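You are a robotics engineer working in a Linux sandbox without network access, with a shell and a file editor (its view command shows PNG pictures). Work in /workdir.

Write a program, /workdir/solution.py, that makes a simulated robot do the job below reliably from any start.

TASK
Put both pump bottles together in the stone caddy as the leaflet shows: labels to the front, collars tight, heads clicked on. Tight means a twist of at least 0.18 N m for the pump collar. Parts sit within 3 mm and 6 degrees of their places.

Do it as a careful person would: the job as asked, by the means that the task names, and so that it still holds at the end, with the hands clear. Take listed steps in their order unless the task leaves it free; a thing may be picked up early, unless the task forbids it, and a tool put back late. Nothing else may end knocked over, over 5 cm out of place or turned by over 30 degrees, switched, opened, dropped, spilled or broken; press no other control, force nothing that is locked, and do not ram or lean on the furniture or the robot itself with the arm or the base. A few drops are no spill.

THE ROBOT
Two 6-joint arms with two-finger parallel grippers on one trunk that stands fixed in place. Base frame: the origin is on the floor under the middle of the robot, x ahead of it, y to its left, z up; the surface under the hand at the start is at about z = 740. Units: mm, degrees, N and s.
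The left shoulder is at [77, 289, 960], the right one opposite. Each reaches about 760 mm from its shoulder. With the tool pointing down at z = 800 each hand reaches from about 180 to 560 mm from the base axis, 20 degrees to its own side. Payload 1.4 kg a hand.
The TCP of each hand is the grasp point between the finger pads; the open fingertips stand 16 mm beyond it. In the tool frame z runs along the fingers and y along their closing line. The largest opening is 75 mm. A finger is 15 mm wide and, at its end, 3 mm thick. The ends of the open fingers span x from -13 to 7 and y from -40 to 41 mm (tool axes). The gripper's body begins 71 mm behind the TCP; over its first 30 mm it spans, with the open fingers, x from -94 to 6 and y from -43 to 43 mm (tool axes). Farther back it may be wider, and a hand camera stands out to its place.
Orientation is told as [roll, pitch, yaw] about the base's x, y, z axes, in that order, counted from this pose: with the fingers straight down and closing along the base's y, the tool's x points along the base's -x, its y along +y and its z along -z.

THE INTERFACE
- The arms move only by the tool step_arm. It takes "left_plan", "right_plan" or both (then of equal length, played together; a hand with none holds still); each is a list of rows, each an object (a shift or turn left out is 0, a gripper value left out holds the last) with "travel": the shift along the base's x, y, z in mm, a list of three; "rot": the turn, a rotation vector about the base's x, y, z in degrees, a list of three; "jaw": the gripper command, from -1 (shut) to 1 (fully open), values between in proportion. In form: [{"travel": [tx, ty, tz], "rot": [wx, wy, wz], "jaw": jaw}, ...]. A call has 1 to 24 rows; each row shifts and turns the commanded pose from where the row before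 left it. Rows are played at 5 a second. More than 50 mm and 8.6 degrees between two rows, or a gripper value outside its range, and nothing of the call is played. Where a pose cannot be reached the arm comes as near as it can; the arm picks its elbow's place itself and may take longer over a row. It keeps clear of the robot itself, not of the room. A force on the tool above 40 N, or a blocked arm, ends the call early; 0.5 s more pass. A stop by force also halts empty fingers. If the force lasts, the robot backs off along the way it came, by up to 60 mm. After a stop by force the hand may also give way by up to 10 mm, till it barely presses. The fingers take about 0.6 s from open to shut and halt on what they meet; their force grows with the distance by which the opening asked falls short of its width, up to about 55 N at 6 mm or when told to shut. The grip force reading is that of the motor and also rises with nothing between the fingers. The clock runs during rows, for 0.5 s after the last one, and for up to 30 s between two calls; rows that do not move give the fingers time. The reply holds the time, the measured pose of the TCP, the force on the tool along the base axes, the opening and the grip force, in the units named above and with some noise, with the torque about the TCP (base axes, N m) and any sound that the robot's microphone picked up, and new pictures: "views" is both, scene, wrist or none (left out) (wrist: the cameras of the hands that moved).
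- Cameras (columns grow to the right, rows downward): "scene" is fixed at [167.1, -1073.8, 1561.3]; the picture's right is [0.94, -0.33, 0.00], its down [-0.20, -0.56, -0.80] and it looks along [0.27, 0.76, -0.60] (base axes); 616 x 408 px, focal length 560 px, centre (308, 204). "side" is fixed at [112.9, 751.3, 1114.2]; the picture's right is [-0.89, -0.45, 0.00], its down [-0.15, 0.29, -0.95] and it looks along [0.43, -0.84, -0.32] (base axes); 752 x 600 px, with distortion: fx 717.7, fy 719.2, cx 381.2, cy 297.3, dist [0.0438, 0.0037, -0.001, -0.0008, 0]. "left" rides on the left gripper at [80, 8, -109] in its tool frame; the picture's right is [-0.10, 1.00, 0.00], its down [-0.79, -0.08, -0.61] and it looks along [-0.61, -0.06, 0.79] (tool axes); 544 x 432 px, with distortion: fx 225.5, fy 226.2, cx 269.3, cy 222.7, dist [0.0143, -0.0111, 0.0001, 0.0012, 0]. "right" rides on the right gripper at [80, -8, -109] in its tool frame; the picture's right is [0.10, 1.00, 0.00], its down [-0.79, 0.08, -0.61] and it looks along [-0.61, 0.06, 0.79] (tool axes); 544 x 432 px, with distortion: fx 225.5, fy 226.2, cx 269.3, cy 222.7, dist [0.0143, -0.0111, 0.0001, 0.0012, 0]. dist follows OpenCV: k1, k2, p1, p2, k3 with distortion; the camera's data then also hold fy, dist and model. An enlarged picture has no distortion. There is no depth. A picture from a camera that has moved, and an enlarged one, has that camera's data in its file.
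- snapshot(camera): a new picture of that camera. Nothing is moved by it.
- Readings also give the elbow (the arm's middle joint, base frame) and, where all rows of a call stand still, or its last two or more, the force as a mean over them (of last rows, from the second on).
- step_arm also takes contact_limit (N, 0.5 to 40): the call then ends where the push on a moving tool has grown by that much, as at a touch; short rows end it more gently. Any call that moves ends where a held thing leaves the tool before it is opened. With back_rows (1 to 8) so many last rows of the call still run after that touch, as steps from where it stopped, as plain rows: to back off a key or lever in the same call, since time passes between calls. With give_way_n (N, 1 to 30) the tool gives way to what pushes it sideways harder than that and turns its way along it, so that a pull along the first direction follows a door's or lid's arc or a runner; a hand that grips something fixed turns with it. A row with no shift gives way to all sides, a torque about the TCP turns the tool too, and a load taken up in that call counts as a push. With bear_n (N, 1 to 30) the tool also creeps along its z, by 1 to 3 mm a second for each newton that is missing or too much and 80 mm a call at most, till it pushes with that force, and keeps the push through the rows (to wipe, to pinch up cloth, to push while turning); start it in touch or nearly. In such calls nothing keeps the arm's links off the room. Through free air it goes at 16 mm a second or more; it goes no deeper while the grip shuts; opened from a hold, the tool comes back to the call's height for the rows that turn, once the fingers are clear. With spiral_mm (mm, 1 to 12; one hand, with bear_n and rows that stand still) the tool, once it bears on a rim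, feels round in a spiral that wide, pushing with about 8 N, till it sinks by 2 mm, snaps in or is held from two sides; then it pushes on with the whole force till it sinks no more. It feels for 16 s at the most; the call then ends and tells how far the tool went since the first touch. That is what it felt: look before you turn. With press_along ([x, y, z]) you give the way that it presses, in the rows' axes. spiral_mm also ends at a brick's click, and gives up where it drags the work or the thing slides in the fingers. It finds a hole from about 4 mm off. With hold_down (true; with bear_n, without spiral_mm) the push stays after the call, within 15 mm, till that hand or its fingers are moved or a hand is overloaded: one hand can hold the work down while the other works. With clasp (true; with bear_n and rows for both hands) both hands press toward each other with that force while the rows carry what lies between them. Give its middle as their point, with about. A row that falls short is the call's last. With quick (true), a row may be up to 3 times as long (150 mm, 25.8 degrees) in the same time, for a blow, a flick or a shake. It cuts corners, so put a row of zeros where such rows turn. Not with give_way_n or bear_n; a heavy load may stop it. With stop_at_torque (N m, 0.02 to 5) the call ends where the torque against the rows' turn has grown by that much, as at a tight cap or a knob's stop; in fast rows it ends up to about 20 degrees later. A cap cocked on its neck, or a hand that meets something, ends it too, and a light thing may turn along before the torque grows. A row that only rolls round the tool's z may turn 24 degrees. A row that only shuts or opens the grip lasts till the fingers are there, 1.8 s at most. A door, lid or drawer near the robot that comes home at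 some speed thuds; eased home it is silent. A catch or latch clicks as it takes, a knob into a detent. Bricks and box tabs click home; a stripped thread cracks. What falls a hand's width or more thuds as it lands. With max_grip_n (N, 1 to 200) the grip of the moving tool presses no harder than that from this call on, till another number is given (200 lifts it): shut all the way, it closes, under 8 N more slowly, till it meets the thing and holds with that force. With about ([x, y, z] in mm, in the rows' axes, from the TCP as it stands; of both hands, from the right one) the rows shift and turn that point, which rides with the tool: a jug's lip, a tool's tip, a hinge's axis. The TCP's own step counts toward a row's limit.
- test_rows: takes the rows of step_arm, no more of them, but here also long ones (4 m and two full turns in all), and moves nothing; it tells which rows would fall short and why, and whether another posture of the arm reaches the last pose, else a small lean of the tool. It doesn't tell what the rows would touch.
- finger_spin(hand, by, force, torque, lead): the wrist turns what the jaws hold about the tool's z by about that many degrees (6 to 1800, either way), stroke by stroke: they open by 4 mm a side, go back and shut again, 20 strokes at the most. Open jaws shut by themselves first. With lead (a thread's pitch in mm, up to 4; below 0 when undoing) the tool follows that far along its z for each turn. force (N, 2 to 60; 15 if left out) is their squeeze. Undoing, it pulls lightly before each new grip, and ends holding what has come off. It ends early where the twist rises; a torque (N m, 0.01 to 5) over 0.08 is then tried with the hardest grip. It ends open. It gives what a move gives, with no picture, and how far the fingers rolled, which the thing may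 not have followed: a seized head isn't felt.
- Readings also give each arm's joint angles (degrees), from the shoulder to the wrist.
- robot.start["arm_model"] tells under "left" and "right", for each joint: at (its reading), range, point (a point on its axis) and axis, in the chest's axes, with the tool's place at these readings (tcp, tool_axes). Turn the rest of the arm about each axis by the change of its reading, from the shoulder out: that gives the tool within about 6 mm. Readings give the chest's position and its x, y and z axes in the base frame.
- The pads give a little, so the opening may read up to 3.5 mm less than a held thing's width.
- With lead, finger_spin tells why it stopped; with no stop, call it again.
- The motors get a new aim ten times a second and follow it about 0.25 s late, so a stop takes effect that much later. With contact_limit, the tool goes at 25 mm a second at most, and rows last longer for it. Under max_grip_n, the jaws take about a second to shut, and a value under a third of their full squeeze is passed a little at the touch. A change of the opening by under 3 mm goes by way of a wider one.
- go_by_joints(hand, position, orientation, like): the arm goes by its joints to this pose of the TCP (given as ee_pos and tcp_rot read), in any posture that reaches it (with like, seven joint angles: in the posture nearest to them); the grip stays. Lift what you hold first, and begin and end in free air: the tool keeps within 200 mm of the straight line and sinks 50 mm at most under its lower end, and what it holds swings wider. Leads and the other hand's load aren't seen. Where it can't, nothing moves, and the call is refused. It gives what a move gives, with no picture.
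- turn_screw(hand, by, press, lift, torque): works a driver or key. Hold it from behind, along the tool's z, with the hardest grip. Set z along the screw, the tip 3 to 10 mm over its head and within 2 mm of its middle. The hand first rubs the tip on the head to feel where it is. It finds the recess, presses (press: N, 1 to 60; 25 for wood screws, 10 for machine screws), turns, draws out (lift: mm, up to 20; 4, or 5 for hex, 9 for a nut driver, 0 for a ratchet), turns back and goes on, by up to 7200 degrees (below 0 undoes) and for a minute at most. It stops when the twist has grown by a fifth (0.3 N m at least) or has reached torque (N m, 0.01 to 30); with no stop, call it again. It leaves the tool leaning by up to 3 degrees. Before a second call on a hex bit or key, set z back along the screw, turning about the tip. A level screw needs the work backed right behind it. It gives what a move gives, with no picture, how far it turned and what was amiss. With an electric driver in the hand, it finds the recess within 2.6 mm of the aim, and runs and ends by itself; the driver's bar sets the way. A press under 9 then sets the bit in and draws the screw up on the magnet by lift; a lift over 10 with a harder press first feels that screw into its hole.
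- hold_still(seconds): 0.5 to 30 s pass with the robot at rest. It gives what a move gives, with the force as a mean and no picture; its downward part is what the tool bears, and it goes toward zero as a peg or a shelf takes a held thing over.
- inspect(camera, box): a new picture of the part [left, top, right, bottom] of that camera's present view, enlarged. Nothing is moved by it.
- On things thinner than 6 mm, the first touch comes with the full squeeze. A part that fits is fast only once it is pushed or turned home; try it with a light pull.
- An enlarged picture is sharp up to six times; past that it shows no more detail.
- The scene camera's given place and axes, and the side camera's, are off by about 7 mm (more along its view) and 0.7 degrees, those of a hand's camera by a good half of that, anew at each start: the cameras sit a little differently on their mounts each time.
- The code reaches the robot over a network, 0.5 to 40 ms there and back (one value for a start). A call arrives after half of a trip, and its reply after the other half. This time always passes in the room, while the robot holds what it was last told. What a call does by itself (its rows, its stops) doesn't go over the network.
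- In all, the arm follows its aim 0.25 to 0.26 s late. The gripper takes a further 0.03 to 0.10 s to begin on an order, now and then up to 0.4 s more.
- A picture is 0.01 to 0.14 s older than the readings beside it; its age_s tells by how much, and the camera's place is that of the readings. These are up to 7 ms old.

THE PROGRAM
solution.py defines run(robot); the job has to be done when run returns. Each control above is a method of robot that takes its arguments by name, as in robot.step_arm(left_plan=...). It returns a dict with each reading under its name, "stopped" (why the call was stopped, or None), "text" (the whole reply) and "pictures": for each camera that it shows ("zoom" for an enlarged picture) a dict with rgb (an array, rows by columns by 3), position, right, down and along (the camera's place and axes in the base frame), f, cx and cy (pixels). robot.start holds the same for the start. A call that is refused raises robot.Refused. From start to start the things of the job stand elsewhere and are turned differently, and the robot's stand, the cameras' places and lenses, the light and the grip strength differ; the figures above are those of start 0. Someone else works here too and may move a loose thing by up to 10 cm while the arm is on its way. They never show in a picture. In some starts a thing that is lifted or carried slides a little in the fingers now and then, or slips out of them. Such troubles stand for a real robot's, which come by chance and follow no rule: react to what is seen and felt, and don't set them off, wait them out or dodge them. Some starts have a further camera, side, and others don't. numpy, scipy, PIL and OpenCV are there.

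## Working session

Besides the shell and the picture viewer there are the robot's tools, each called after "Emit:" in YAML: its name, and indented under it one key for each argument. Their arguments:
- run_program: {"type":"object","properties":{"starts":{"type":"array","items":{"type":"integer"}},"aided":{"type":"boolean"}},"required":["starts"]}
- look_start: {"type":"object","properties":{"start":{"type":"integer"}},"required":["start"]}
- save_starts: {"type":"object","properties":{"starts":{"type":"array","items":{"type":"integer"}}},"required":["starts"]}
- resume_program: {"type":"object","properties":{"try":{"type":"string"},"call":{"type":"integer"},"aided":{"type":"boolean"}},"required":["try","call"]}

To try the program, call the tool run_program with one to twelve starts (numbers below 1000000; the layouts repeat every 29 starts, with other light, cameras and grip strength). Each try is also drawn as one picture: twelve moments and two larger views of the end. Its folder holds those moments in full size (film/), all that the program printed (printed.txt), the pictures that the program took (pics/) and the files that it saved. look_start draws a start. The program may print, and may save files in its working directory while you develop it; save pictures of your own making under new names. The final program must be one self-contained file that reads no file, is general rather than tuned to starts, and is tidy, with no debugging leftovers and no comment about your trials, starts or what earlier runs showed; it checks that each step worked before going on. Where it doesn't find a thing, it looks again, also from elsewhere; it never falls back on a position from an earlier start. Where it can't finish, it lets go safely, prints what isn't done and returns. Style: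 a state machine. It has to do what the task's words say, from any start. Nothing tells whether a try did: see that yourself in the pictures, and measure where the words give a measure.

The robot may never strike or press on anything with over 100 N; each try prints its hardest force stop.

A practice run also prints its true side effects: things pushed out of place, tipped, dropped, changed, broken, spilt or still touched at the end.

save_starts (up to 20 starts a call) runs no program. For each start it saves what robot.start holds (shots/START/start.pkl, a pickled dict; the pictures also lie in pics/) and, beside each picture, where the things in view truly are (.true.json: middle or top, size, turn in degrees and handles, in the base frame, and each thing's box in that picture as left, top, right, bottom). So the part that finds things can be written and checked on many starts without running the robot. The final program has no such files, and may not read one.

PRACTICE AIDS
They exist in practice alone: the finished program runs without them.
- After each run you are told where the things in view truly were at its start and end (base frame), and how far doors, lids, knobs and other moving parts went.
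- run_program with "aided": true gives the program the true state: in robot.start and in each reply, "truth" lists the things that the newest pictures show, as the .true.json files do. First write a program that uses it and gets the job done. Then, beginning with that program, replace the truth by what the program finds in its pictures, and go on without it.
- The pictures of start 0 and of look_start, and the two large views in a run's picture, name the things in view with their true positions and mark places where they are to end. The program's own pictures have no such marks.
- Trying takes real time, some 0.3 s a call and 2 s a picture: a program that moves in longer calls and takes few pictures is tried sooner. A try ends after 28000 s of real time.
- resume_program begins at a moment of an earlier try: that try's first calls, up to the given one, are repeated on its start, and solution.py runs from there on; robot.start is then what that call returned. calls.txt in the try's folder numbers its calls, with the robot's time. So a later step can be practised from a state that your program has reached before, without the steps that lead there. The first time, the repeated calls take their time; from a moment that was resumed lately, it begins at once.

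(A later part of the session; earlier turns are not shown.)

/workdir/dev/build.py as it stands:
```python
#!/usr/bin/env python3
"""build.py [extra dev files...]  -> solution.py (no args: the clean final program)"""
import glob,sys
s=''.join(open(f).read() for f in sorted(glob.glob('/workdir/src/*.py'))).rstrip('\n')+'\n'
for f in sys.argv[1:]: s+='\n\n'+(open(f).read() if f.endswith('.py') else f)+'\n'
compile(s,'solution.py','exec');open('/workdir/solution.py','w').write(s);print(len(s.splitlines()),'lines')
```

Emit:
run_program:
  starts: [6007,6012,6013,6014,6015,6016,6017,6018,6019,6020,6021,6022]
  aided: true

```text
start 6007: the program ran to its end; ended at 38 s after 62 calls; force stops 0; side effects: none; picture: runs/055_start6007/film.png
truly, at the start (base frame, mm): stone caddy middle [581.0, 34.0, 756.0], turned 9.0 degrees; hand wash bottle middle [604.0, 161.0, 794.0], turned -51.0 degrees; pump barrel middle [346.0, -279.0, 753.0], turned -69.0 degrees; pump spring middle [446.0, -7.0, 753.0], turned 123.0 degrees; pump piston middle [569.0, -388.0, 764.0], turned -22.0 degrees; dish soap bottle middle [664.0, 295.0, 794.0], turned -113.0 degrees; pump barrel middle [574.0, -148.0, 752.0], turned -34.0 degrees; pump spring middle [398.0, 11.0, 753.0], turned 81.0 degrees; pump piston middle [414.0, -152.0, 764.0], turned -177.0 degrees; pump collar middle [488.0, 213.0, 755.0], turned 12.0 degrees; pump head middle [546.0, 296.0, 752.0], turned -126.0 degrees; pump collar middle [407.0, 152.0, 755.0], turned -14.0 degrees; pump head middle [425.0, 356.0, 752.0], turned -111.0 degrees; pump stand middle [622.0, -215.0, 778.0], turned -90.0 degrees
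truly, at the end (base frame, mm): stone caddy middle [581.0, 34.0, 756.0], turned 9.0 degrees; hand wash bottle middle [604.0, 161.0, 794.0], turned -51.0 degrees; pump barrel middle [346.0, -279.0, 753.0], turned -69.0 degrees; pump spring middle [446.0, -7.0, 753.0], turned 123.0 degrees; pump piston middle [569.0, -388.0, 764.0], turned -22.0 degrees; dish soap bottle middle [664.0, 295.0, 794.0], turned -113.0 degrees; pump barrel middle [574.0, -148.0, 752.0], turned -34.0 degrees; pump spring middle [398.0, 11.0, 753.0], turned 81.0 degrees; pump piston middle [414.0, -152.0, 764.0], turned -177.0 degrees; pump collar middle [488.0, 213.0, 755.0], turned 12.0 degrees; pump head middle [546.0, 296.0, 752.0], turned -126.0 degrees; pump collar middle [407.0, 152.0, 755.0], turned -14.0 degrees; pump head middle [425.0, 356.0, 752.0], turned -111.0 degrees; pump stand middle [622.0, -215.0, 778.0], turned -90.0 degrees
SURVEY calls 62 missing {} extra {} [] first green 1.8

start 6012: the program ran to its end; ended at 39 s after 65 calls; force stops 0; side effects: none; picture: runs/055_start6012/film.png
truly, at the start (base frame, mm): stone caddy middle [514.0, -137.0, 756.0], turned -94.0 degrees; hand wash bottle middle [650.0, 68.0, 794.0], turned -49.0 degrees; pump barrel middle [505.0, -426.0, 752.0], turned -121.0 degrees; pump spring middle [363.0, -125.0, 753.0], turned 5.0 degrees; pump piston middle [628.0, -188.0, 764.0], turned -141.0 degrees; dish soap bottle middle [555.0, 156.0, 794.0], turned -70.0 degrees; pump barrel middle [369.0, -391.0, 751.0], turned 18.0 degrees; pump spring middle [599.0, -109.0, 753.0], turned -177.0 degrees; pump piston middle [412.0, -158.0, 764.0], turned -42.0 degrees; pump collar middle [401.0, 7.0, 755.0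], turned -54.0 degrees; pump head middle [474.0, 189.0, 752.0], turned -157.0 degrees; pump collar middle [440.0, 105.0, 755.0], turned -50.0 degrees; pump head middle [579.0, 287.0, 752.0], turned -84.0 degrees
truly, at the end (base frame, mm): stone caddy middle [514.0, -137.0, 756.0], turned -94.0 degrees; hand wash bottle middle [650.0, 68.0, 794.0], turned -49.0 degrees; pump barrel middle [505.0, -426.0, 752.0], turned -121.0 degrees; pump spring middle [363.0, -125.0, 753.0], turned 5.0 degrees; pump piston middle [628.0, -188.0, 764.0], turned -141.0 degrees; dish soap bottle middle [555.0, 156.0, 794.0], turned -70.0 degrees; pump barrel middle [369.0, -391.0, 751.0], turned 18.0 degrees; pump spring middle [599.0, -109.0, 753.0], turned -177.0 degrees; pump piston middle [412.0, -158.0, 764.0], turned -42.0 degrees; pump collar middle [401.0, 7.0, 755.0], turned -54.0 degrees; pump head middle [474.0, 189.0, 752.0], turned -157.0 degrees; pump collar middle [440.0, 105.0, 755.0], turned -50.0 degrees; pump head middle [579.0, 287.0, 752.0], turned -84.0 degrees; pump stand middle [622.0, -365.0, 778.0], turned -90.0 degrees
SURVEY calls 65 missing {} extra {} ['green t3 off 2 yaw -22'] first amber 0.3

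start 6013: the program ran to its end; ended at 44 s after 70 calls; force stops 0; side effects: none; picture: runs/055_start6013/film.png
truly, at the start (base frame, mm): stone caddy middle [575.0, 15.0, 756.0], turned -134.0 degrees; hand wash bottle middle [565.0, 234.0, 794.0], turned -48.0 degrees; pump barrel middle [455.0, -316.0, 752.0], turned 52.0 degrees; pump spring middle [704.0, -122.0, 753.0], turned -64.0 degrees; pump piston middle [401.0, -193.0, 764.0], turned -54.0 degrees; dish soap bottle middle [676.0, 285.0, 794.0], turned 69.0 degrees; pump barrel middle [472.0, -191.0, 752.0], turned 24.0 degrees; pump spring middle [357.0, -348.0, 753.0], turned -28.0 degrees; pump piston middle [414.0, -90.0, 764.0], turned 71.0 degrees; pump collar middle [406.0, 48.0, 755.0], turned 27.0 degrees; pump head middle [453.0, 324.0, 752.0], turned -7.0 degrees; pump collar middle [424.0, 156.0, 755.0], turned -61.0 degrees; pump head middle [588.0, 327.0, 752.0], turned 133.0 degrees; pump stand middle [622.0, -215.0, 778.0], turned -90.0 degrees
truly, at the end (base frame, mm): stone caddy middle [575.0, 15.0, 756.0], turned -134.0 degrees; hand wash bottle middle [565.0, 234.0, 794.0], turned -48.0 degrees; pump barrel middle [455.0, -316.0, 752.0], turned 52.0 degrees; pump spring middle [704.0, -122.0, 753.0], turned -64.0 degrees; pump piston middle [401.0, -193.0, 764.0], turned -54.0 degrees; dish soap bottle middle [676.0, 285.0, 794.0], turned 69.0 degrees; pump barrel middle [472.0, -191.0, 752.0], turned 24.0 degrees; pump spring middle [357.0, -348.0, 753.0], turned -28.0 degrees; pump piston middle [414.0, -90.0, 764.0], turned 71.0 degrees; pump collar middle [406.0, 48.0, 755.0], turned 27.0 degrees; pump head middle [453.0, 324.0, 752.0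], turned -7.0 degrees; pump collar middle [424.0, 156.0, 755.0], turned -61.0 degrees; pump head middle [588.0, 327.0, 752.0], turned 133.0 degrees; pump stand middle [622.0, -215.0, 778.0], turned -90.0 degrees
SURVEY calls 70 missing {} extra {} [] first stand 10.6

start 6014: the program ran to its end; ended at 37 s after 58 calls; force stops 0; side effects: none; picture: runs/055_start6014/film.png
truly, at the start (base frame, mm): stone caddy middle [435.0, -167.0, 756.0], turned -74.0 degrees; hand wash bottle middle [414.0, 52.0, 794.0], turned -88.0 degrees; pump barrel middle [447.0, -15.0, 752.0], turned -76.0 degrees; pump spring middle [274.0, -335.0, 753.0], turned -95.0 degrees; pump piston middle [283.0, -285.0, 764.0], turned 162.0 degrees; dish soap bottle middle [472.0, 161.0, 794.0], turned -94.0 degrees; pump barrel middle [361.0, -411.0, 752.0], turned 124.0 degrees; pump spring middle [338.0, -482.0, 753.0], turned 106.0 degrees; pump piston middle [287.0, -444.0, 764.0], turned -166.0 degrees; pump collar middle [283.0, -95.0, 755.0], turned -77.0 degrees; pump head middle [459.0, 222.0, 752.0], turned -96.0 degrees; pump collar middle [339.0, 30.0, 755.0], turned 93.0 degrees; pump head middle [328.0, 150.0, 752.0], turned 172.0 degrees; pump stand middle [522.0, -365.0, 778.0], turned -90.0 degrees
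truly, at the end (base frame, mm): stone caddy middle [435.0, -167.0, 756.0], turned -74.0 degrees; hand wash bottle middle [414.0, 52.0, 794.0], turned -88.0 degrees; pump barrel middle [447.0, -15.0, 752.0], turned -76.0 degrees; pump spring middle [274.0, -335.0, 753.0], turned -95.0 degrees; pump piston middle [283.0, -285.0, 764.0], turned 162.0 degrees; dish soap bottle middle [472.0, 161.0, 794.0], turned -94.0 degrees; pump barrel middle [361.0, -411.0, 752.0], turned 124.0 degrees; pump spring middle [338.0, -482.0, 753.0], turned 106.0 degrees; pump piston middle [287.0, -444.0, 764.0], turned -166.0 degrees; pump collar middle [283.0, -95.0, 755.0], turned -77.0 degrees; pump head middle [459.0, 222.0, 752.0], turned -96.0 degrees; pump collar middle [339.0, 30.0, 755.0], turned 93.0 degrees; pump head middle [328.0, 150.0, 752.0], turned 172.0 degrees; pump stand middle [522.0, -365.0, 778.0], turned -90.0 degrees
SURVEY calls 58 missing {} extra {} [] first green 0.3

start 6015: the program ran to its end; ended at 38 s after 65 calls; force stops 0; side effects: none; picture: runs/055_start6015/film.png
truly, at the start (base frame, mm): stone caddy middle [488.0, -163.0, 756.0], turned -89.0 degrees; hand wash bottle middle [627.0, -37.0, 794.0], turned -96.0 degrees; pump barrel middle [377.0, -396.0, 752.0], turned -176.0 degrees; pump spring middle [325.0, -591.0, 753.0], turned 92.0 degrees; pump piston middle [363.0, -237.0, 764.0], turned -159.0 degrees; dish soap bottle middle [649.0, 114.0, 794.0], turned -93.0 degrees; pump barrel middle [643.0, -251.0, 752.0], turned -85.0 degrees; pump spring middle [483.0, -303.0, 753.0], turned 56.0 degrees; pump piston middle [649.0, -308.0, 764.0], turned 20.0 degrees; pump collar middle [336.0, -65.0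, 755.0], turned 40.0 degrees; pump head middle [451.0, 28.0, 752.0], turned -124.0 degrees; pump collar middle [336.0, 46.0, 755.0], turned -55.0 degrees; pump head middle [427.0, 198.0, 752.0], turned -117.0 degrees; pump stand middle [572.0, -415.0, 778.0], turned -90.0 degrees
truly, at the end (base frame, mm): stone caddy middle [488.0, -163.0, 756.0], turned -89.0 degrees; hand wash bottle middle [627.0, -37.0, 794.0], turned -96.0 degrees; pump barrel middle [377.0, -396.0, 752.0], turned -176.0 degrees; pump spring middle [325.0, -591.0, 753.0], turned 92.0 degrees; pump piston middle [363.0, -237.0, 764.0], turned -159.0 degrees; dish soap bottle middle [649.0, 114.0, 794.0], turned -93.0 degrees; pump barrel middle [643.0, -251.0, 752.0], turned -85.0 degrees; pump spring middle [483.0, -303.0, 753.0], turned 56.0 degrees; pump piston middle [649.0, -308.0, 764.0], turned 20.0 degrees; pump collar middle [336.0, -65.0, 755.0], turned 40.0 degrees; pump head middle [451.0, 28.0, 752.0], turned -124.0 degrees; pump collar middle [336.0, 46.0, 755.0], turned -55.0 degrees; pump head middle [427.0, 198.0, 752.0], turned -117.0 degrees; pump stand middle [572.0, -415.0, 778.0], turned -90.0 degrees
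SURVEY calls 65 missing {} extra {} [] first green 0.5

start 6016: the program ran to its end; ended at 41 s after 65 calls; force stops 0; side effects: none; picture: runs/055_start6016/film.png
truly, at the start (base frame, mm): stone caddy middle [388.0, 32.0, 756.0], turned 155.0 degrees; hand wash bottle middle [433.0, 211.0, 794.0], turned -94.0 degrees; pump barrel middle [526.0, 226.0, 752.0], turned 47.0 degrees; pump spring middle [443.0, -144.0, 753.0], turned -78.0 degrees; pump piston middle [424.0, -313.0, 764.0], turned -139.0 degrees; dish soap bottle middle [585.0, 320.0, 794.0], turned -136.0 degrees; pump barrel middle [380.0, -218.0, 752.0], turned -94.0 degrees; pump spring middle [459.0, -96.0, 753.0], turned -84.0 degrees; pump piston middle [316.0, -98.0, 764.0], turned -3.0 degrees; pump collar middle [344.0, 163.0, 755.0], turned -76.0 degrees; pump head middle [431.0, 295.0, 752.0], turned 32.0 degrees; pump collar middle [327.0, 269.0, 755.0], turned -62.0 degrees; pump head middle [384.0, 376.0, 752.0], turned -115.0 degrees; pump stand middle [522.0, -215.0, 778.0], turned -90.0 degrees
truly, at the end (base frame, mm): stone caddy middle [388.0, 32.0, 756.0], turned 155.0 degrees; hand wash bottle middle [433.0, 211.0, 794.0], turned -94.0 degrees; pump barrel middle [526.0, 226.0, 752.0], turned 47.0 degrees; pump spring middle [443.0, -144.0, 753.0], turned -78.0 degrees; pump piston middle [424.0, -313.0, 764.0], turned -139.0 degrees; dish soap bottle middle [585.0, 320.0, 794.0], turned -136.0 degrees; pump barrel middle [380.0, -218.0, 752.0], turned -94.0 degrees; pump spring middle [459.0, -96.0, 753.0], turned -84.0 degrees; pump piston middle [316.0, -98.0, 764.0], turned -3.0 degrees; pump collar middle [344.0, 163.0, 755.0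], turned -76.0 degrees; pump head middle [431.0, 295.0, 752.0], turned 32.0 degrees; pump collar middle [327.0, 269.0, 755.0], turned -62.0 degrees; pump head middle [384.0, 376.0, 752.0], turned -115.0 degrees; pump stand middle [522.0, -215.0, 778.0], turned -90.0 degrees
SURVEY calls 65 missing {} extra {} [] first amber 0.0

start 6017: the program ran to its end; ended at 39 s after 61 calls; force stops 0; side effects: none; picture: runs/055_start6017/film.png
truly, at the start (base frame, mm): stone caddy middle [534.0, -132.0, 756.0], turned 121.0 degrees; hand wash bottle middle [451.0, 47.0, 794.0], turned -61.0 degrees; pump barrel middle [473.0, -348.0, 751.0], turned -165.0 degrees; pump spring middle [477.0, -495.0, 753.0], turned 44.0 degrees; pump piston middle [314.0, -168.0, 764.0], turned 25.0 degrees; dish soap bottle middle [616.0, 57.0, 794.0], turned -145.0 degrees; pump barrel middle [383.0, -461.0, 751.0], turned -91.0 degrees; pump spring middle [390.0, -358.0, 753.0], turned 35.0 degrees; pump piston middle [430.0, -558.0, 764.0], turned 106.0 degrees; pump collar middle [361.0, -79.0, 755.0], turned -119.0 degrees; pump head middle [467.0, 167.0, 752.0], turned -33.0 degrees; pump collar middle [350.0, 137.0, 755.0], turned -86.0 degrees; pump head middle [361.0, 241.0, 752.0], turned -69.0 degrees; pump stand middle [572.0, -365.0, 778.0], turned -90.0 degrees
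truly, at the end (base frame, mm): stone caddy middle [534.0, -132.0, 756.0], turned 121.0 degrees; hand wash bottle middle [451.0, 47.0, 794.0], turned -61.0 degrees; pump barrel middle [473.0, -348.0, 751.0], turned -165.0 degrees; pump spring middle [477.0, -495.0, 753.0], turned 44.0 degrees; pump piston middle [314.0, -168.0, 764.0], turned 25.0 degrees; dish soap bottle middle [616.0, 57.0, 794.0], turned -145.0 degrees; pump barrel middle [383.0, -461.0, 751.0], turned -91.0 degrees; pump spring middle [390.0, -358.0, 753.0], turned 35.0 degrees; pump piston middle [430.0, -558.0, 764.0], turned 106.0 degrees; pump collar middle [361.0, -79.0, 755.0], turned -119.0 degrees; pump head middle [467.0, 167.0, 752.0], turned -33.0 degrees; pump collar middle [350.0, 137.0, 755.0], turned -86.0 degrees; pump head middle [361.0, 241.0, 752.0], turned -69.0 degrees; pump stand middle [572.0, -365.0, 778.0], turned -90.0 degrees
SURVEY calls 61 missing {} extra {} [] first amber 1.5

start 6018: the program ran to its end; ended at 39 s after 62 calls; force stops 0; side effects: none; picture: runs/055_start6018/film.png
truly, at the start (base frame, mm): stone caddy middle [574.0, -157.0, 756.0], turned -80.0 degrees; hand wash bottle middle [789.0, -66.0, 794.0], turned -81.0 degrees; pump barrel middle [770.0, -445.0, 752.0], turned 43.0 degrees; pump spring middle [411.0, -112.0, 753.0], turned -101.0 degrees; pump piston middle [764.0, -292.0, 764.0], turned 1.0 degrees; dish soap bottle middle [590.0, 62.0, 794.0], turned -86.0 degrees; pump barrel middle [481.0, -380.0, 752.0], turned 129.0 degrees; pump spring middle [461.0, -301.0, 753.0], turned -154.0 degrees; pump piston middle [450.0, -534.0, 764.0], turned -153.0 degrees; pump collar middle [455.0, -35.0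, 755.0], turned -15.0 degrees; pump head middle [498.0, 114.0, 752.0], turned -106.0 degrees; pump collar middle [498.0, 38.0, 755.0], turned -66.0 degrees; pump head middle [506.0, 203.0, 752.0], turned -105.0 degrees
truly, at the end (base frame, mm): stone caddy middle [574.0, -157.0, 756.0], turned -80.0 degrees; hand wash bottle middle [789.0, -66.0, 794.0], turned -81.0 degrees; pump barrel middle [770.0, -445.0, 752.0], turned 43.0 degrees; pump spring middle [411.0, -112.0, 753.0], turned -101.0 degrees; pump piston middle [764.0, -292.0, 764.0], turned 1.0 degrees; dish soap bottle middle [590.0, 62.0, 794.0], turned -86.0 degrees; pump barrel middle [481.0, -380.0, 752.0], turned 129.0 degrees; pump spring middle [461.0, -301.0, 753.0], turned -154.0 degrees; pump piston middle [450.0, -534.0, 764.0], turned -153.0 degrees; pump collar middle [455.0, -35.0, 755.0], turned -15.0 degrees; pump head middle [498.0, 114.0, 752.0], turned -106.0 degrees; pump collar middle [498.0, 38.0, 755.0], turned -66.0 degrees; pump head middle [506.0, 203.0, 752.0], turned -105.0 degrees
SURVEY calls 62 missing {} extra {} [] first stand 18.5

start 6019: the program ran to its end; ended at 38 s after 63 calls; force stops 0; side effects: none; picture: runs/055_start6019/film.png
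truly, at the start (base frame, mm): stone caddy middle [475.0, -58.0, 756.0], turned 171.0 degrees; hand wash bottle middle [533.0, 92.0, 794.0], turned -119.0 degrees; pump barrel middle [664.0, -385.0, 752.0], turned 168.0 degrees; pump spring middle [585.0, -190.0, 753.0], turned 56.0 degrees; pump piston middle [326.0, -370.0, 764.0], turned -49.0 degrees; dish soap bottle middle [511.0, 190.0, 794.0], turned -94.0 degrees; pump barrel middle [533.0, -470.0, 752.0], turned 104.0 degrees; pump spring middle [308.0, -170.0, 753.0], turned 170.0 degrees; pump piston middle [457.0, -416.0, 764.0], turned -117.0 degrees; pump collar middle [413.0, 59.0, 755.0], turned 20.0 degrees; pump head middle [527.0, 261.0, 752.0], turned -94.0 degrees; pump collar middle [324.0, 159.0, 755.0], turned -106.0 degrees; pump head middle [488.0, 350.0, 752.0], turned -60.0 degrees; pump stand middle [572.0, -315.0, 778.0], turned -90.0 degrees
truly, at the end (base frame, mm): stone caddy middle [475.0, -58.0, 756.0], turned 171.0 degrees; hand wash bottle middle [533.0, 92.0, 794.0], turned -119.0 degrees; pump barrel middle [664.0, -385.0, 752.0], turned 168.0 degrees; pump spring middle [585.0, -190.0, 753.0], turned 56.0 degrees; pump piston middle [326.0, -370.0, 764.0], turned -49.0 degrees; dish soap bottle middle [511.0, 190.0, 794.0], turned -94.0 degrees; pump barrel middle [533.0, -470.0, 752.0], turned 104.0 degrees; pump spring middle [308.0, -170.0, 753.0], turned 170.0 degrees; pump piston middle [457.0, -416.0, 764.0], turned -117.0 degrees; pump collar middle [413.0, 59.0, 755.0], turned 20.0 degrees; pump head middle [527.0, 261.0, 752.0], turned -94.0 degrees; pump collar middle [324.0, 159.0, 755.0], turned -106.0 degrees; pump head middle [488.0, 350.0, 752.0],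 turned -60.0 degrees; pump stand middle [572.0, -315.0, 778.0], turned -90.0 degrees
SURVEY calls 63 missing {} extra {} [] first barrel 8.5

start 6020: the program ran to its end; ended at 39 s after 63 calls; force stops 0; side effects: none; picture: runs/055_start6020/film.png
truly, at the start (base frame, mm): stone caddy middle [470.0, 30.0, 756.0], turned -159.0 degrees; hand wash bottle middle [522.0, 192.0, 794.0], turned 163.0 degrees; pump barrel middle [639.0, 56.0, 752.0], turned -29.0 degrees; pump spring middle [522.0, -109.0, 753.0], turned -113.0 degrees; pump piston middle [441.0, -285.0, 764.0], turned 115.0 degrees; dish soap bottle middle [579.0, 309.0, 794.0], turned -129.0 degrees; pump barrel middle [421.0, -200.0, 752.0], turned 165.0 degrees; pump spring middle [461.0, -109.0, 753.0], turned 169.0 degrees; pump piston middle [629.0, -360.0, 764.0], turned -99.0 degrees; pump collar middle [358.0, 177.0, 755.0], turned -113.0 degrees; pump head middle [459.0, 301.0, 752.0], turned -102.0 degrees; pump collar middle [388.0, 271.0, 755.0], turned -107.0 degrees; pump head middle [468.0, 384.0, 752.0], turned -65.0 degrees; pump stand middle [572.0, -215.0, 778.0], turned -90.0 degrees
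truly, at the end (base frame, mm): stone caddy middle [470.0, 30.0, 756.0], turned -159.0 degrees; hand wash bottle middle [522.0, 192.0, 794.0], turned 163.0 degrees; pump barrel middle [639.0, 56.0, 752.0], turned -29.0 degrees; pump spring middle [522.0, -109.0, 753.0], turned -113.0 degrees; pump piston middle [441.0, -285.0, 764.0], turned 115.0 degrees; dish soap bottle middle [579.0, 309.0, 794.0], turned -129.0 degrees; pump barrel middle [421.0, -200.0, 752.0], turned 165.0 degrees; pump spring middle [461.0, -109.0, 753.0], turned 169.0 degrees; pump piston middle [629.0, -360.0, 764.0], turned -99.0 degrees; pump collar middle [358.0, 177.0, 755.0], turned -113.0 degrees; pump head middle [459.0, 301.0, 752.0], turned -102.0 degrees; pump collar middle [388.0, 271.0, 755.0], turned -107.0 degrees; pump head middle [468.0, 384.0, 752.0], turned -65.0 degrees; pump stand middle [572.0, -215.0, 778.0], turned -90.0 degrees
SURVEY calls 63 missing {} extra {} [] first amber 0.0

start 6021: the program ran to its end; ended at 42 s after 70 calls; force stops 0; side effects: none; picture: runs/055_start6021/film.png
truly, at the start (base frame, mm): stone caddy middle [600.0, -12.0, 756.0], turned -94.0 degrees; hand wash bottle middle [760.0, 59.0, 794.0], turned -57.0 degrees; pump barrel middle [544.0, -216.0, 752.0], turned 69.0 degrees; pump spring middle [471.0, -97.0, 753.0], turned 173.0 degrees; pump piston middle [710.0, -97.0, 764.0], turned -151.0 degrees; dish soap bottle middle [663.0, 255.0, 794.0], turned -114.0 degrees; pump barrel middle [554.0, -405.0, 752.0], turned 179.0 degrees; pump spring middle [757.0, -319.0, 753.0], turned 158.0 degrees; pump piston middle [416.0, -138.0, 764.0], turned -106.0 degrees; pump collar middle [436.0, -25.0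, 755.0], turned -12.0 degrees; pump head middle [555.0, 262.0, 752.0], turned -110.0 degrees; pump collar middle [494.0, 179.0, 755.0], turned 24.0 degrees; pump head middle [445.0, 314.0, 752.0], turned -59.0 degrees
truly, at the end (base frame, mm): stone caddy middle [600.0, -12.0, 756.0], turned -94.0 degrees; hand wash bottle middle [760.0, 59.0, 794.0], turned -57.0 degrees; pump barrel middle [544.0, -216.0, 752.0], turned 69.0 degrees; pump spring middle [471.0, -97.0, 753.0], turned 173.0 degrees; pump piston middle [710.0, -97.0, 764.0], turned -151.0 degrees; dish soap bottle middle [663.0, 255.0, 794.0], turned -114.0 degrees; pump barrel middle [554.0, -405.0, 752.0], turned 179.0 degrees; pump spring middle [757.0, -319.0, 753.0], turned 158.0 degrees; pump piston middle [416.0, -138.0, 764.0], turned -106.0 degrees; pump collar middle [436.0, -25.0, 755.0], turned -12.0 degrees; pump head middle [555.0, 262.0, 752.0], turned -110.0 degrees; pump collar middle [494.0, 179.0, 755.0], turned 24.0 degrees; pump head middle [445.0, 314.0, 752.0], turned -59.0 degrees
SURVEY calls 70 missing {} extra {} [] first stand 13.9

start 6022: the program ran to its end; ended at 40 s after 66 calls; force stops 0; side effects: none; picture: runs/055_start6022/film.png
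truly, at the start (base frame, mm): stone caddy middle [427.0, -218.0, 756.0], turned -101.0 degrees; hand wash bottle middle [537.0, -65.0, 794.0], turned 84.0 degrees; pump barrel middle [599.0, -220.0, 752.0], turned 110.0 degrees; pump spring middle [541.0, -508.0, 753.0], turned 127.0 degrees; pump piston middle [321.0, -433.0, 764.0], turned -21.0 degrees; dish soap bottle middle [460.0, 78.0, 794.0], turned 148.0 degrees; pump barrel middle [411.0, -490.0, 752.0], turned 161.0 degrees; pump spring middle [509.0, -436.0, 753.0], turned 50.0 degrees; pump piston middle [555.0, -582.0, 764.0], turned -175.0 degrees; pump collar middle [380.0, -41.0, 755.0], turned 60.0 degrees; pump head middle [440.0, 169.0, 752.0], turned -102.0 degrees; pump collar middle [353.0, 112.0, 755.0], turned 142.0 degrees; pump head middle [330.0, 254.0, 752.0], turned -89.0 degrees
truly, at the end (base frame, mm): stone caddy middle [427.0, -218.0, 756.0], turned -101.0 degrees; hand wash bottle middle [537.0, -65.0, 794.0], turned 84.0 degrees; pump barrel middle [599.0, -220.0, 752.0], turned 110.0 degrees; pump spring middle [541.0, -508.0, 753.0], turned 127.0 degrees; pump piston middle [321.0, -433.0, 764.0], turned -21.0 degrees; dish soap bottle middle [460.0, 78.0, 794.0], turned 148.0 degrees; pump barrel middle [411.0, -490.0, 752.0], turned 161.0 degrees; pump spring middle [509.0, -436.0, 753.0], turned 50.0 degrees; pump piston middle [555.0, -582.0, 764.0], turned -175.0 degrees; pump collar middle [380.0, -41.0, 755.0], turned 60.0 degrees; pump head middle [440.0, 169.0, 752.0], turned -102.0 degrees; pump collar middle [353.0, 112.0, 755.0], turned 142.0 degrees; pump head middle [330.0, 254.0, 752.0], turned -89.0 degrees; pump stand middle [572.0, -365.0, 778.0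], turned -90.0 degrees
SURVEY calls 66 missing {} extra {} [] first amber 5.1
```

```bash
cd /workdir && ls old && python dev/build.py && wc -l solution.py && python dev/lint.py | head; grep -n -i "green\|SURVEY" runs/055_start6012/log.txt | head -60
```

```text
lib.py
solution_v12.py
solution_v9.py
src_v0
v1
v10
v10b
v11
v12
v13
v14
v2
v3
v4
v5
v6
v7
v8
v9
2759 lines
2759 solution.py
unused local hides eye
unused local hides points
unused local hides grow
unused local finger_pieces side
unused local finger_pieces gap
unused local starts off
unused local hand_balls gap
unused local hand_balls x
unused local __init__ along
unused local __init__ belief
46:[21 t3 c11]   blob side green [625. 253.] 1692 [('green', 6304, 0)]
47:[21 t3 c11]   fit 18 side green m0.76 s1.00 x0 step [ 2.2 -1.4 -0.3  0.1  0.1  2.2] scale 3.4
48:[21 t3 c11]        green at [556.  164.4 794. ] tilt 0.0 yaw 84.9 TRUE d=[ 1.   8.4 -0. ] tilt 0 yaw -70.0
64:[26 t3 c14] == survey
66:[29 t18 c14]   blob left green [658. 126.] 831 [('green', 6957, 0)]
67:[29 t18 c14]   fit 24 left green m0.37 s1.00 x5 step [ 2.2 -4.7  2.6 -0.2 -1.7  5.2] scale 2.4
95:[45 t18 c20] == survey
99:[49 t27 c21]   fit 36 left green m0.45 s1.00 x7 step [ 0.7 -4.1  1.6 -0.5 -0.5  6.9] scale 2.9
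115:[56 t27 c24] == survey
123:[61 t34 c28] == survey
125:[64 t39 c28]   fit 46 right green m0.65 s1.00 x1 step [ 1.8 -0.9 -0.2 -0.2 -0.   3.1] scale 2.5
126:[64 t39 c28]        green at [552.3 159.9 794. ] tilt 0.1 yaw -92.1 TRUE d=[-2.7  3.9  0. ] tilt 0 yaw -70.0
133:[65 t39 c33] SURVEY calls 65 missing {} extra {} ['green t3 off 2 yaw -22'] first amber 0.3
```

```bash
cd /workdir && sed -n 1,140p runs/055_start6012/log.txt | cut -c1-200; ls runs/055_start6012 runs/055_start6012/ov | head -100
```

```text
[0 t0 c0] == begin
[0 t0 c0]   fit 1 left fingers m1.00 s1.00 x2 step [ 2.2  4.8 -2.8 -0.1  0.1 -0. ] scale 1.6
[1 t1 c0]     left 4 rows [-50.9 -89.6  39.1]  -> [ 234.8  330.9 1003.8] F [1.6 0.9 1.7] T [-0.01, -0.02, -0.03] gap 74.9 0.0  left joints allow a turn about the tool's z of: [130.0, -130.0]
[1 t1 c1]   fit 2 right fingers m1.00 s1.00 x2 step [ 2.6 -2.  -4.1 -0.1  0.1  0.2] scale 1.6
[2 t3 c1]     right 5 rows [ -48.4 -153.9  -17.2]  -> [ 235.5 -331.2 1001.9] F [2.6 0.3 2.4] T [-0.01, 0.01, -0.02] gap 74.9 0.0  right joints allow a turn about the tool's z of: [130.0, -130.0]
[5 t3 c6]   blob scene warm [ 651. -343.] 3106 [('stand', 15670, 0), ('amber', 6398, 0)]
[5 t3 c6]   fit 3 scene stand m1.00 s1.00 x1 step [ 2.4 -3.1 -3.3 -0.6 -0.1 -0.1] scale 2.0
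[5 t3 c6]        stand at [ 624.4 -362.   778. ] tilt 0.1 yaw 90.9 TRUE d=[ 2.4  3.  -0. ] tilt 0 yaw -90.0
[6 t3 c6]   blob scene grey [ 521. -164.] 2033 [('caddy', 9885, 0), ('head', 1190, 0), ('spring', 410, 0)]
[6 t3 c6]   fit 4 scene caddy m1.00 s0.70 x0 step [-3.   1.6  2.9 -0.1 -0.   0.1] scale 2.1
[6 t3 c6]        caddy at [ 510.6 -134.7  755.5] tilt 0.0 yaw 87.1 TRUE d=[-3.4  2.3 -0.5] tilt 0 yaw -94.0
[7 t3 c7]   blob scene warm [668. 100.] 543 [('amber', 4084, 0)]
[7 t3 c7]   fit 5 scene amber m0.96 s0.79 x0 step [ 2.7  0.3 -1.8 -0.3 -0.1 -0.3] scale 2.2
[7 t3 c7]        amber at [644.9  75.3 794. ] tilt 0.1 yaw 41.5 TRUE d=[-5.1  7.3 -0. ] tilt 0 yaw -49.0
[8 t3 c7]   blob scene grey [ 490. -418.] 529 [('barrel', 1836, 83)]
[8 t3 c7]   fit 6 scene barrel m0.76 s1.00 x0 step [ 0.5  0.5  0.2  0.  -0.   0.2] scale 2.9
[8 t3 c7]        barrel at [ 503.2 -425.1  751.8] tilt 84.0 yaw -119.9 TRUE d=[-1.8  0.9 -0.2] tilt 84 yaw -121.0
[9 t3 c8]   blob scene grey [ 372. -408.] 504 [('barrel', 1673, 83)]
[9 t3 c8]   fit 7 scene barrel m0.89 s1.00 x0 step [-1.9  2.4  1.7 -0.2  0.  -0.1] scale 3.0
[9 t3 c8]        barrel at [ 366.1 -391.8  751.9] tilt 83.8 yaw 17.4 TRUE d=[-2.9 -0.8  0.9] tilt 84 yaw 18.0
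[10 t3 c8]   blob scene blue [ 634. -173.] 178 [('piston', 720, 0)]
[10 t3 c8]   fit 8 scene piston m0.94 s1.00 x1 step [ 5.  -1.  -4.  -0.2  0.   0.7] scale 2.5
[10 t3 c8]        piston at [ 626.  -182.1  764. ] tilt 0.1 yaw 61.0 TRUE d=[-2.   5.9 -0. ] tilt 0 yaw -141.0
[11 t3 c8]   blob scene blue [ 408. -155.] 130 [('piston', 493, 0)]
[11 t3 c8]   fit 9 scene piston m0.95 s1.00 x1 step [ 4.2  2.5 -4.3 -0.1 -0.1 -0.8] scale 2.6
[11 t3 c8]        piston at [ 407.1 -154.7  764. ] tilt 0.0 yaw 28.8 TRUE d=[-4.9  3.3 -0. ] tilt 0 yaw -42.0
[12 t3 c8]   blob scene grey [ 597. -101.] 54 [('spring', 468, 0)]
[12 t3 c9]   fit 10 scene spring m0.79 s1.00 x2 step [-8.5  2.4  7.1 -0.  -0.2 -1.6] scale 2.4
[12 t3 c9]        spring at [ 593.5 -104.6  753. ] tilt 0.0 yaw 67.4 TRUE d=[-5.5  4.4  0. ] tilt 0 yaw -177.0
[13 t3 c9]   blob scene grey [ 298. -580.] 60 [('head', 424, 0)]
[14 t3 c10]   blob side grey [ 541. -126.] 6153 [('caddy', 11311, 0), ('collar', 1371, 0)]
[14 t3 c10]   fit 11 side caddy m1.00 s1.00 x1 step [ 5.  -4.9 -2.3  0.3 -0.2 -0.6] scale 3.1
[14 t3 c10]        caddy at [ 513.8 -133.1  755.5] tilt 0.1 yaw 86.6 TRUE d=[-0.2  3.9 -0.5] tilt 0 yaw -94.0
[15 t3 c10]   fit 12 side stand m1.00 s1.00 x2 step [ 4.3 -4.4 -3.3  0.2 -0.2 -0. ] scale 3.9
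[15 t3 c10]        stand at [ 625.5 -363.   777.9] tilt 0.1 yaw 90.4 TRUE d=[ 3.5  2.  -0.1] tilt 0 yaw -90.0
[16 t3 c10]   fit 13 side amber m0.91 s0.98 x2 step [ 2.  -3.6  0.1 -0.1  0.   0. ] scale 3.4
[16 t3 c10]        amber at [651.5  73.4 794. ] tilt 0.0 yaw -48.7 TRUE d=[1.5 5.4 0. ] tilt 0 yaw -49.0
[17 t3 c10]   fit 14 side barrel m0.92 s1.00 x0 step [ 1.8  0.5  1.2 -0.1 -0.2 -0.5] scale 5.4
[17 t3 c10]        barrel at [ 505.8 -424.9  751.9] tilt 83.8 yaw -120.5 TRUE d=[ 0.8  1.1 -0.1] tilt 84 yaw -121.0
[18 t3 c10]   fit 15 side barrel m0.87 s1.00 x0 step [-1.6  0.5  0.3 -0.   0.1  0.1] scale 6.0
[18 t3 c10]        barrel at [ 369.4 -390.5  751.8] tilt 83.8 yaw 17.0 TRUE d=[0.4 0.5 0.8] tilt 84 yaw 18.0
[19 t3 c10]   fit 16 side piston m0.95 s0.90 x0 step [-0.  -0.1 -0.1 -0.   0.   2.8] scale 4.1
[19 t3 c10]        piston at [ 630.1 -184.7  764. ] tilt 0.0 yaw 63.7 TRUE d=[ 2.1  3.3 -0. ] tilt 0 yaw -141.0
[20 t3 c10]   fit 17 side piston m0.93 s1.00 x2 step [ 6.3  1.8 -2.1  0.1 -0.  -0.3] scale 4.7
[20 t3 c10]        piston at [ 412.6 -154.9  764. ] tilt 0.0 yaw 28.3 TRUE d=[0.6 3.1 0. ] tilt 0 yaw -42.0
[21 t3 c11]   blob side green [625. 253.] 1692 [('green', 6304, 0)]
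[21 t3 c11]   fit 18 side green m0.76 s1.00 x0 step [ 2.2 -1.4 -0.3  0.1  0.1  2.2] scale 3.4
[21 t3 c11]        green at [556.  164.4 794. ] tilt 0.0 yaw 84.9 TRUE d=[ 1.   8.4 -0. ] tilt 0 yaw -70.0
[22 t3 c11]   blob side grey [433.  85.] 1518 [('collar', 1514, 0), ('head', 936, 0)]
[22 t3 c11]   fit 19 side collar m0.98 s1.00 x1 step [-5.9 -1.4  2.1 -0.   0.  -4.5] scale 4.2
[22 t3 c11]        collar at [399.9   9.6 754.7] tilt 0.0 yaw 35.6 TRUE d=[-1.1  2.6 -0.3] tilt 0 yaw -54.0
[23 t3 c12]   blob side grey [460. 153.] 785 [('collar', 1200, 0), ('head', 877, 0)]
[23 t3 c12]   fit 20 side collar m0.97 s0.87 x1 step [-5.7 -1.7  1.8  0.   0.   1. ] scale 3.8
[23 t3 c12]        collar at [438.1 108.2 754.7] tilt 0.0 yaw 39.9 TRUE d=[-1.9  3.2 -0.3] tilt 0 yaw -50.0
[24 t3 c12]   blob side grey [586. 300.] 293 [('head', 919, 0)]
[24 t3 c12]   fit 21 side head m0.99 s1.00 x0 step [-2.6  2.1 -0.9 -0.1 -0.   0.5] scale 3.1
[24 t3 c12]        head at [577.1 290.5 752.5] tilt 0.0 yaw -84.5 TRUE d=[-1.9  3.5  0.5] tilt 0 yaw -84.0
[25 t3 c13]   blob side grey [487. 213.] 226 [('head', 446, 0)]
[25 t3 c13]   fit 22 side head m0.94 s0.69 x0 step [-0.4 -0.3 -0.2 -0.2  0.1  0.1] scale 3.5
[25 t3 c13]        head at [471.7 190.9 752.5] tilt 0.1 yaw -156.5 TRUE d=[-2.3  1.9  0.5] tilt 0 yaw -157.0
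[26 t3 c13]   blob side grey [ 366. -120.] 326 [('spring', 555, 0)]
[26 t3 c14]   fit 23 side spring m0.91 s1.00 x0 step [-1.8 -2.3  1.2  0.1 -0.2 -0.3] scale 4.8
[26 t3 c14]        spring at [ 362.3 -123.7  753. ] tilt 0.1 yaw -1.1 TRUE d=[-0.7  1.3  0. ] tilt 0 yaw 5.0
[26 t3 c14] == survey
[27 t18 c14]     left 6 rows [-12.9 -96.2  77.7]  -> [ 221.8  233.5 1079. ] F [-0.9  1.4 -3.6] T [-0.03, -0.02, -0.03] gap 74.9 0.0  left joints allow a turn about the tool's z of: [130.0, -130.0]
[29 t18 c14]   blob left green [658. 126.] 831 [('green', 6957, 0)]
[29 t18 c14]   fit 24 left green m0.37 s1.00 x5 step [ 2.2 -4.7  2.6 -0.2 -1.7  5.2] scale 2.4
[30 t18 c14]   blob left grey [ 500. -194.] 579 []
[31 t18 c15]   blob left warm [669.  68.] 285 []
[32 t18 c15]   blob left grey [553. -56.] 295 [('head', 1080, 0)]
[33 t18 c16]   blob left grey [ 393. -421.] 223 [('barrel', 1455, 83)]
[34 t18 c16]   blob left grey [ 501. -419.] 164 [('barrel', 1142, 83)]
[35 t18 c17]   blob left grey [285. 405.] 1067 [('head', 924, 0), ('collar', 605, 0)]
[36 t18 c17]   blob left blue [ 431. -174.] 171 [('piston', 798, 0)]
[36 t18 c17]   fit 25 left piston m0.88 s1.00 x1 step [ 0.6 -4.  -2.7  0.  -0.4  1.2] scale 2.2
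[36 t18 c17]        piston at [ 413.3 -157.8  764. ] tilt 0.1 yaw 29.3 TRUE d=[1.3 0.2 0. ] tilt 0 yaw -42.0
[37 t18 c17]   fit 26 left caddy m0.92 s0.50 x1 step [-3.1 -2.6  3.   0.2 -0.   0.3] scale 2.0
[37 t18 c17]        caddy at [ 514.4 -134.8  755.5] tilt 0.1 yaw -93.4 TRUE d=[ 0.4  2.2 -0.5] tilt 0 yaw -94.0
[38 t18 c17]   fit 27 left amber m0.91 s0.93 x1 step [ 0.8  0.7 -0.6  0.2 -0.2 -0.3] scale 2.0
[38 t18 c17]        amber at [651.2  72.4 794. ] tilt 0.1 yaw -48.9 TRUE d=[ 1.2  4.4 -0. ] tilt 0 yaw -49.0
[39 t18 c18]   fit 28 left barrel m0.77 s1.00 x1 step [-1.8 -0.6 -1.6 -0.1  0.2 -0.2] scale 1.8
[39 t18 c18]        barrel at [ 506.4 -425.6  751.4] tilt 83.8 yaw -120.5 TRUE d=[ 1.4  0.4 -0.6] tilt 84 yaw -121.0
[40 t18 c18]   fit 29 left barrel m0.85 s1.00 x1 step [ 0.8 -0.9  1.2  0.   0.2 -0. ] scale 2.0
[40 t18 c18]        barrel at [ 368.6 -392.3  751.5] tilt 83.8 yaw 17.1 TRUE d=[-0.4 -1.3  0.5] tilt 84 yaw 18.0
[41 t18 c18]   fit 30 left collar m0.92 s1.00 x1 step [ 1.2  2.5  1.5 -0.   0.1 -0.4] scale 2.5
[41 t18 c18]        collar at [397.3   7.5 754.6] tilt 0.0 yaw 35.3 TRUE d=[-3.7  0.5 -0.4] tilt 0 yaw -54.0
[42 t18 c18]   fit 31 left collar m0.99 s1.00 x1 step [ 0.6  2.1  1.4 -0.   0.1  0.6] scale 2.6
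[42 t18 c18]        collar at [436.6 107.5 754.6] tilt 0.0 yaw 40.6 TRUE d=[-3.4  2.5 -0.4] tilt 0 yaw -50.0
[43 t18 c18]   fit 32 left head m0.95 s1.00 x2 step [-2.3  2.  -1.3 -0.1  0.1  0.6] scale 2.4
[43 t18 c18]        head at [575.9 291.  752.3] tilt 0.1 yaw -84.0 TRUE d=[-3.1  4.   0.3] tilt 0 yaw -84.0
[44 t18 c18]   fit 33 left head m0.98 s1.00 x1 step [-1.5 -1.1 -0.5 -0.  -0.1 -0.2] scale 2.6
[44 t18 c18]        head at [471.  192.1 752.3] tilt 0.1 yaw -156.7 TRUE d=[-3.   3.1  0.3] tilt 0 yaw -157.0
[45 t18 c18]   fit 34 left spring m0.79 s1.00 x1 step [-0.6  2.6  1.6 -0.1 -0.   0.1] scale 2.4
[45 t18 c18]        spring at [ 361.2 -124.1  752.9] tilt 0.0 yaw -1.0 TRUE d=[-1.8  0.9 -0.1] tilt 0 yaw 5.0
[45 t18 c20] == survey
[46 t27 c20]     left 5 rows [148.7  -0.2  26.1]  -> [ 369.5  233.7 1105.1] F [ 3.1 -0.2  2.8] T [0.08, 0.02, 0.0] gap 74.9 0.0  left joints allow a turn about the tool's z of: [120.0, -120.0]
[48 t27 c21]   fit 35 left piston m0.92 s1.00 x2 step [ 3.8 -2.7 -4.  -0.1 -0.2 -1.3] scale 2.1
[48 t27 c21]        piston at [ 627.  -185.   763.9] tilt 0.0 yaw 62.4 TRUE d=[-1.   3.  -0.1] tilt 0 yaw -141.0
[49 t27 c21]   fit 36 left green m0.45 s1.00 x7 step [ 0.7 -4.1  1.6 -0.5 -0.5  6.9] scale 2.9
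[50 t27 c21]   fit 37 left collar m0.93 s1.00 x1 step [ 0.1  1.9  1.9  0.1 -0.   0.1] scale 3.3
[50 t27 c21]        collar at [396.8   8.4 754.8] tilt 0.0 yaw 35.6 TRUE d=[-4.2  1.4 -0.2] tilt 0 yaw -54.0
[51 t27 c21]   fit 38 left collar m0.92 s1.00 x1 step [-0.5  0.9  1.2  0.1  0.   0.1] scale 3.3
[51 t27 c21]        collar at [434.6 108.5 754.7] tilt 0.0 yaw 40.6 TRUE d=[-5.4  3.5 -0.3] tilt 0 yaw -50.0
[52 t27 c21]   fit 39 left head m0.94 s1.00 x0 step [ 0.1  0.6 -0.9 -0.   0.   0.2] scale 2.8
[52 t27 c21]        head at [573.3 291.3 752.4] tilt 0.1 yaw -83.8 TRUE d=[-5.7  4.3  0.4] tilt 0 yaw -84.0
[53 t27 c21]   fit 40 left head m0.86 s1.00 x0 step [-0.   0.1 -0.1  0.   0.1  0.3] scale 3.2
[53 t27 c21]        head at [468.6 192.2 752.3] tilt 0.1 yaw -156.4 TRUE d=[-5.4  3.2  0.3] tilt 0 yaw -157.0
[54 t27 c21]   fit 41 left spring m0.81 s1.00 x3 step [-0.9  3.6  3.3 -0.1 -0.2 -0. ] scale 3.2
[54 t27 c21]        spring at [ 359.6 -123.3  752.9] tilt 0.1 yaw -1.0 TRUE d=[-3.4  1.7 -0.1] tilt 0 yaw 5.0
[55 t27 c21]   fit 42 left spring m0.75 s1.00 x1 step [ 1.   1.   1.  -0.4 -0.1  0.3] scale 2.3
[55 t27 c21]        spring at [ 595.9 -105.   752.9] tilt 0.1 yaw 67.5 TRUE d=[-3.1  4.  -0.1] tilt 0 yaw -177.0
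[56 t27 c21]   blob left warm [ 645. -406.] 1766 [('stand', 17195, 0), ('amber', 8986, 0)]
[56 t27 c22]   fit 43 left stand m1.00 s1.00 x2 step [-4.5 -2.3 -3.  -0.1  0.2 -0.2] scale 2.0
[56 t27 c22]        stand at [ 621.  -362.9  777.9] tilt 0.1 yaw 90.4 TRUE d=[-1.   2.1 -0.1] tilt 0 yaw -90.0
[56 t27 c24] == survey
[57 t32 c24]     left 6 rows [-135.4   96.9 -103.4]  -> [ 232.4  331.2 1001.1] F [ 2.5 -0.1  1.8] T [0.04, 0.04, 0.0] gap 74.9 0.0  left joints allow a turn about the tool's z of: [130.0, -130.0]
[58 t34 c24]     right 6 rows [-13.1  96.4  78.4]  -> [ 222.1 -235.  1080.1] F [-2.   0.9 -2.3] T [0.04, -0.03, -0.05] gap 74.9 0.1  right joints allow a turn about the tool's z of: [130.0, -130.0]
[60 t34 c25]   blob right grey [ 528. -133.] 2990 [('caddy', 17644, 0), ('spring', 195, 0)]
[60 t34 c25]   fit 44 right caddy m0.97 s1.00 x2 step [-0.8  0.9 -1.2 -1.   1.7 -2.2] scale 2.1
[60 t34 c25]        caddy at [ 511.3 -134.2  755.6] tilt 0.0 yaw -93.4 TRUE d=[-2.7  2.8 -0.4] tilt 0 yaw -94.0
[61 t34 c25]   fit 45 right spring m0.75 s0.84 x0 step [-0.5  0.9  0.6 -0.1 -0.2 -0.4] scale 2.1
[61 t34 c25]        spring at [ 596.7 -105.9  752.9] tilt 0.2 yaw 66.9 TRUE d=[-2.3  3.1 -0.1] tilt 0 yaw -177.0
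[61 t34 c28] == survey
[62 t39 c28]     right 5 rows [148.6   0.8  25.6]  -> [ 369.3 -232.4 1104.9] F [-3.3 -0.6 -2.7] T [0.02, 0.03, -0.02] gap 74.9 0.1  right joints allow a turn about the tool's z of: [120.0, -120.0]
[64 t39 c28]   fit 46 right green m0.65 s1.00 x1 step [ 1.8 -0.9 -0.2 -0.2 -0.   3.1] scale 2.5
[64 t39 c28]        green at [552.3 159.9 794. ] tilt 0.1 yaw -92.1 TRUE d=[-2.7  3.9  0. ] tilt 0 yaw -70.0
[65 t39 c28]   blob right grey [582. 300.] 146 [('head', 1142, 0)]
[65 t39 c28]   fit 47 right head m0.97 s0.92 x1 step [-1.1  1.8 -1.2  0.  -0.1 -0.2] scale 2.2
[65 t39 c28]        head at [573.9 290.9 752.3] tilt 0.1 yaw -83.9 TRUE d=[-5.1  3.9  0.3] tilt 0 yaw -84.0
[65 t39 c31] KNOWN {} lea[ 881 -129]t3 sta[ 621 -363]t3 cad[ 510 -134]t3 amb[646  71]t3 bar[ 503 -424]t3 bar[ 367 -390]t3 pis[ 626 -185]t3 pis[ 409 -156]t3 spr[ 596 -105]t3 gre[550 160]t3 col[396   8]
[65 t39 c31] == choose
[65 t39 c33] MOVE amber amber left hold 0 cost 0.34 final True lean 48.0 from [647.  72. 794.] to [514. -82.] pick [-24.  55.  66.  10. -13. -12.]
[65 t39 c33] SURVEY calls 65 missing {} extra {} ['green t3 off 2 yaw -22'] first amber 0.3
runs/055_start6012:
calls.txt
film
film.png
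log.txt
ov
pics
printed.txt
solution.py
st

runs/055_start6012/ov:
001.jpg
002.jpg
003.jpg
004.jpg
005.jpg
006.jpg
007.jpg
008.jpg
009.jpg
010.jpg
011.jpg
012.jpg
013.jpg
014.jpg
015.jpg
016.jpg
017.jpg
018.jpg
019.jpg
020.jpg
021.jpg
022.jpg
023.jpg
024.jpg
025.jpg
026.jpg
027.jpg
028.jpg
029.jpg
030.jpg
031.jpg
032.jpg
033.jpg
034.jpg
035.jpg
036.jpg
037.jpg
038.jpg
039.jpg
040.jpg
041.jpg
042.jpg
043.jpg
044.jpg
045.jpg
046.jpg
047.jpg
```

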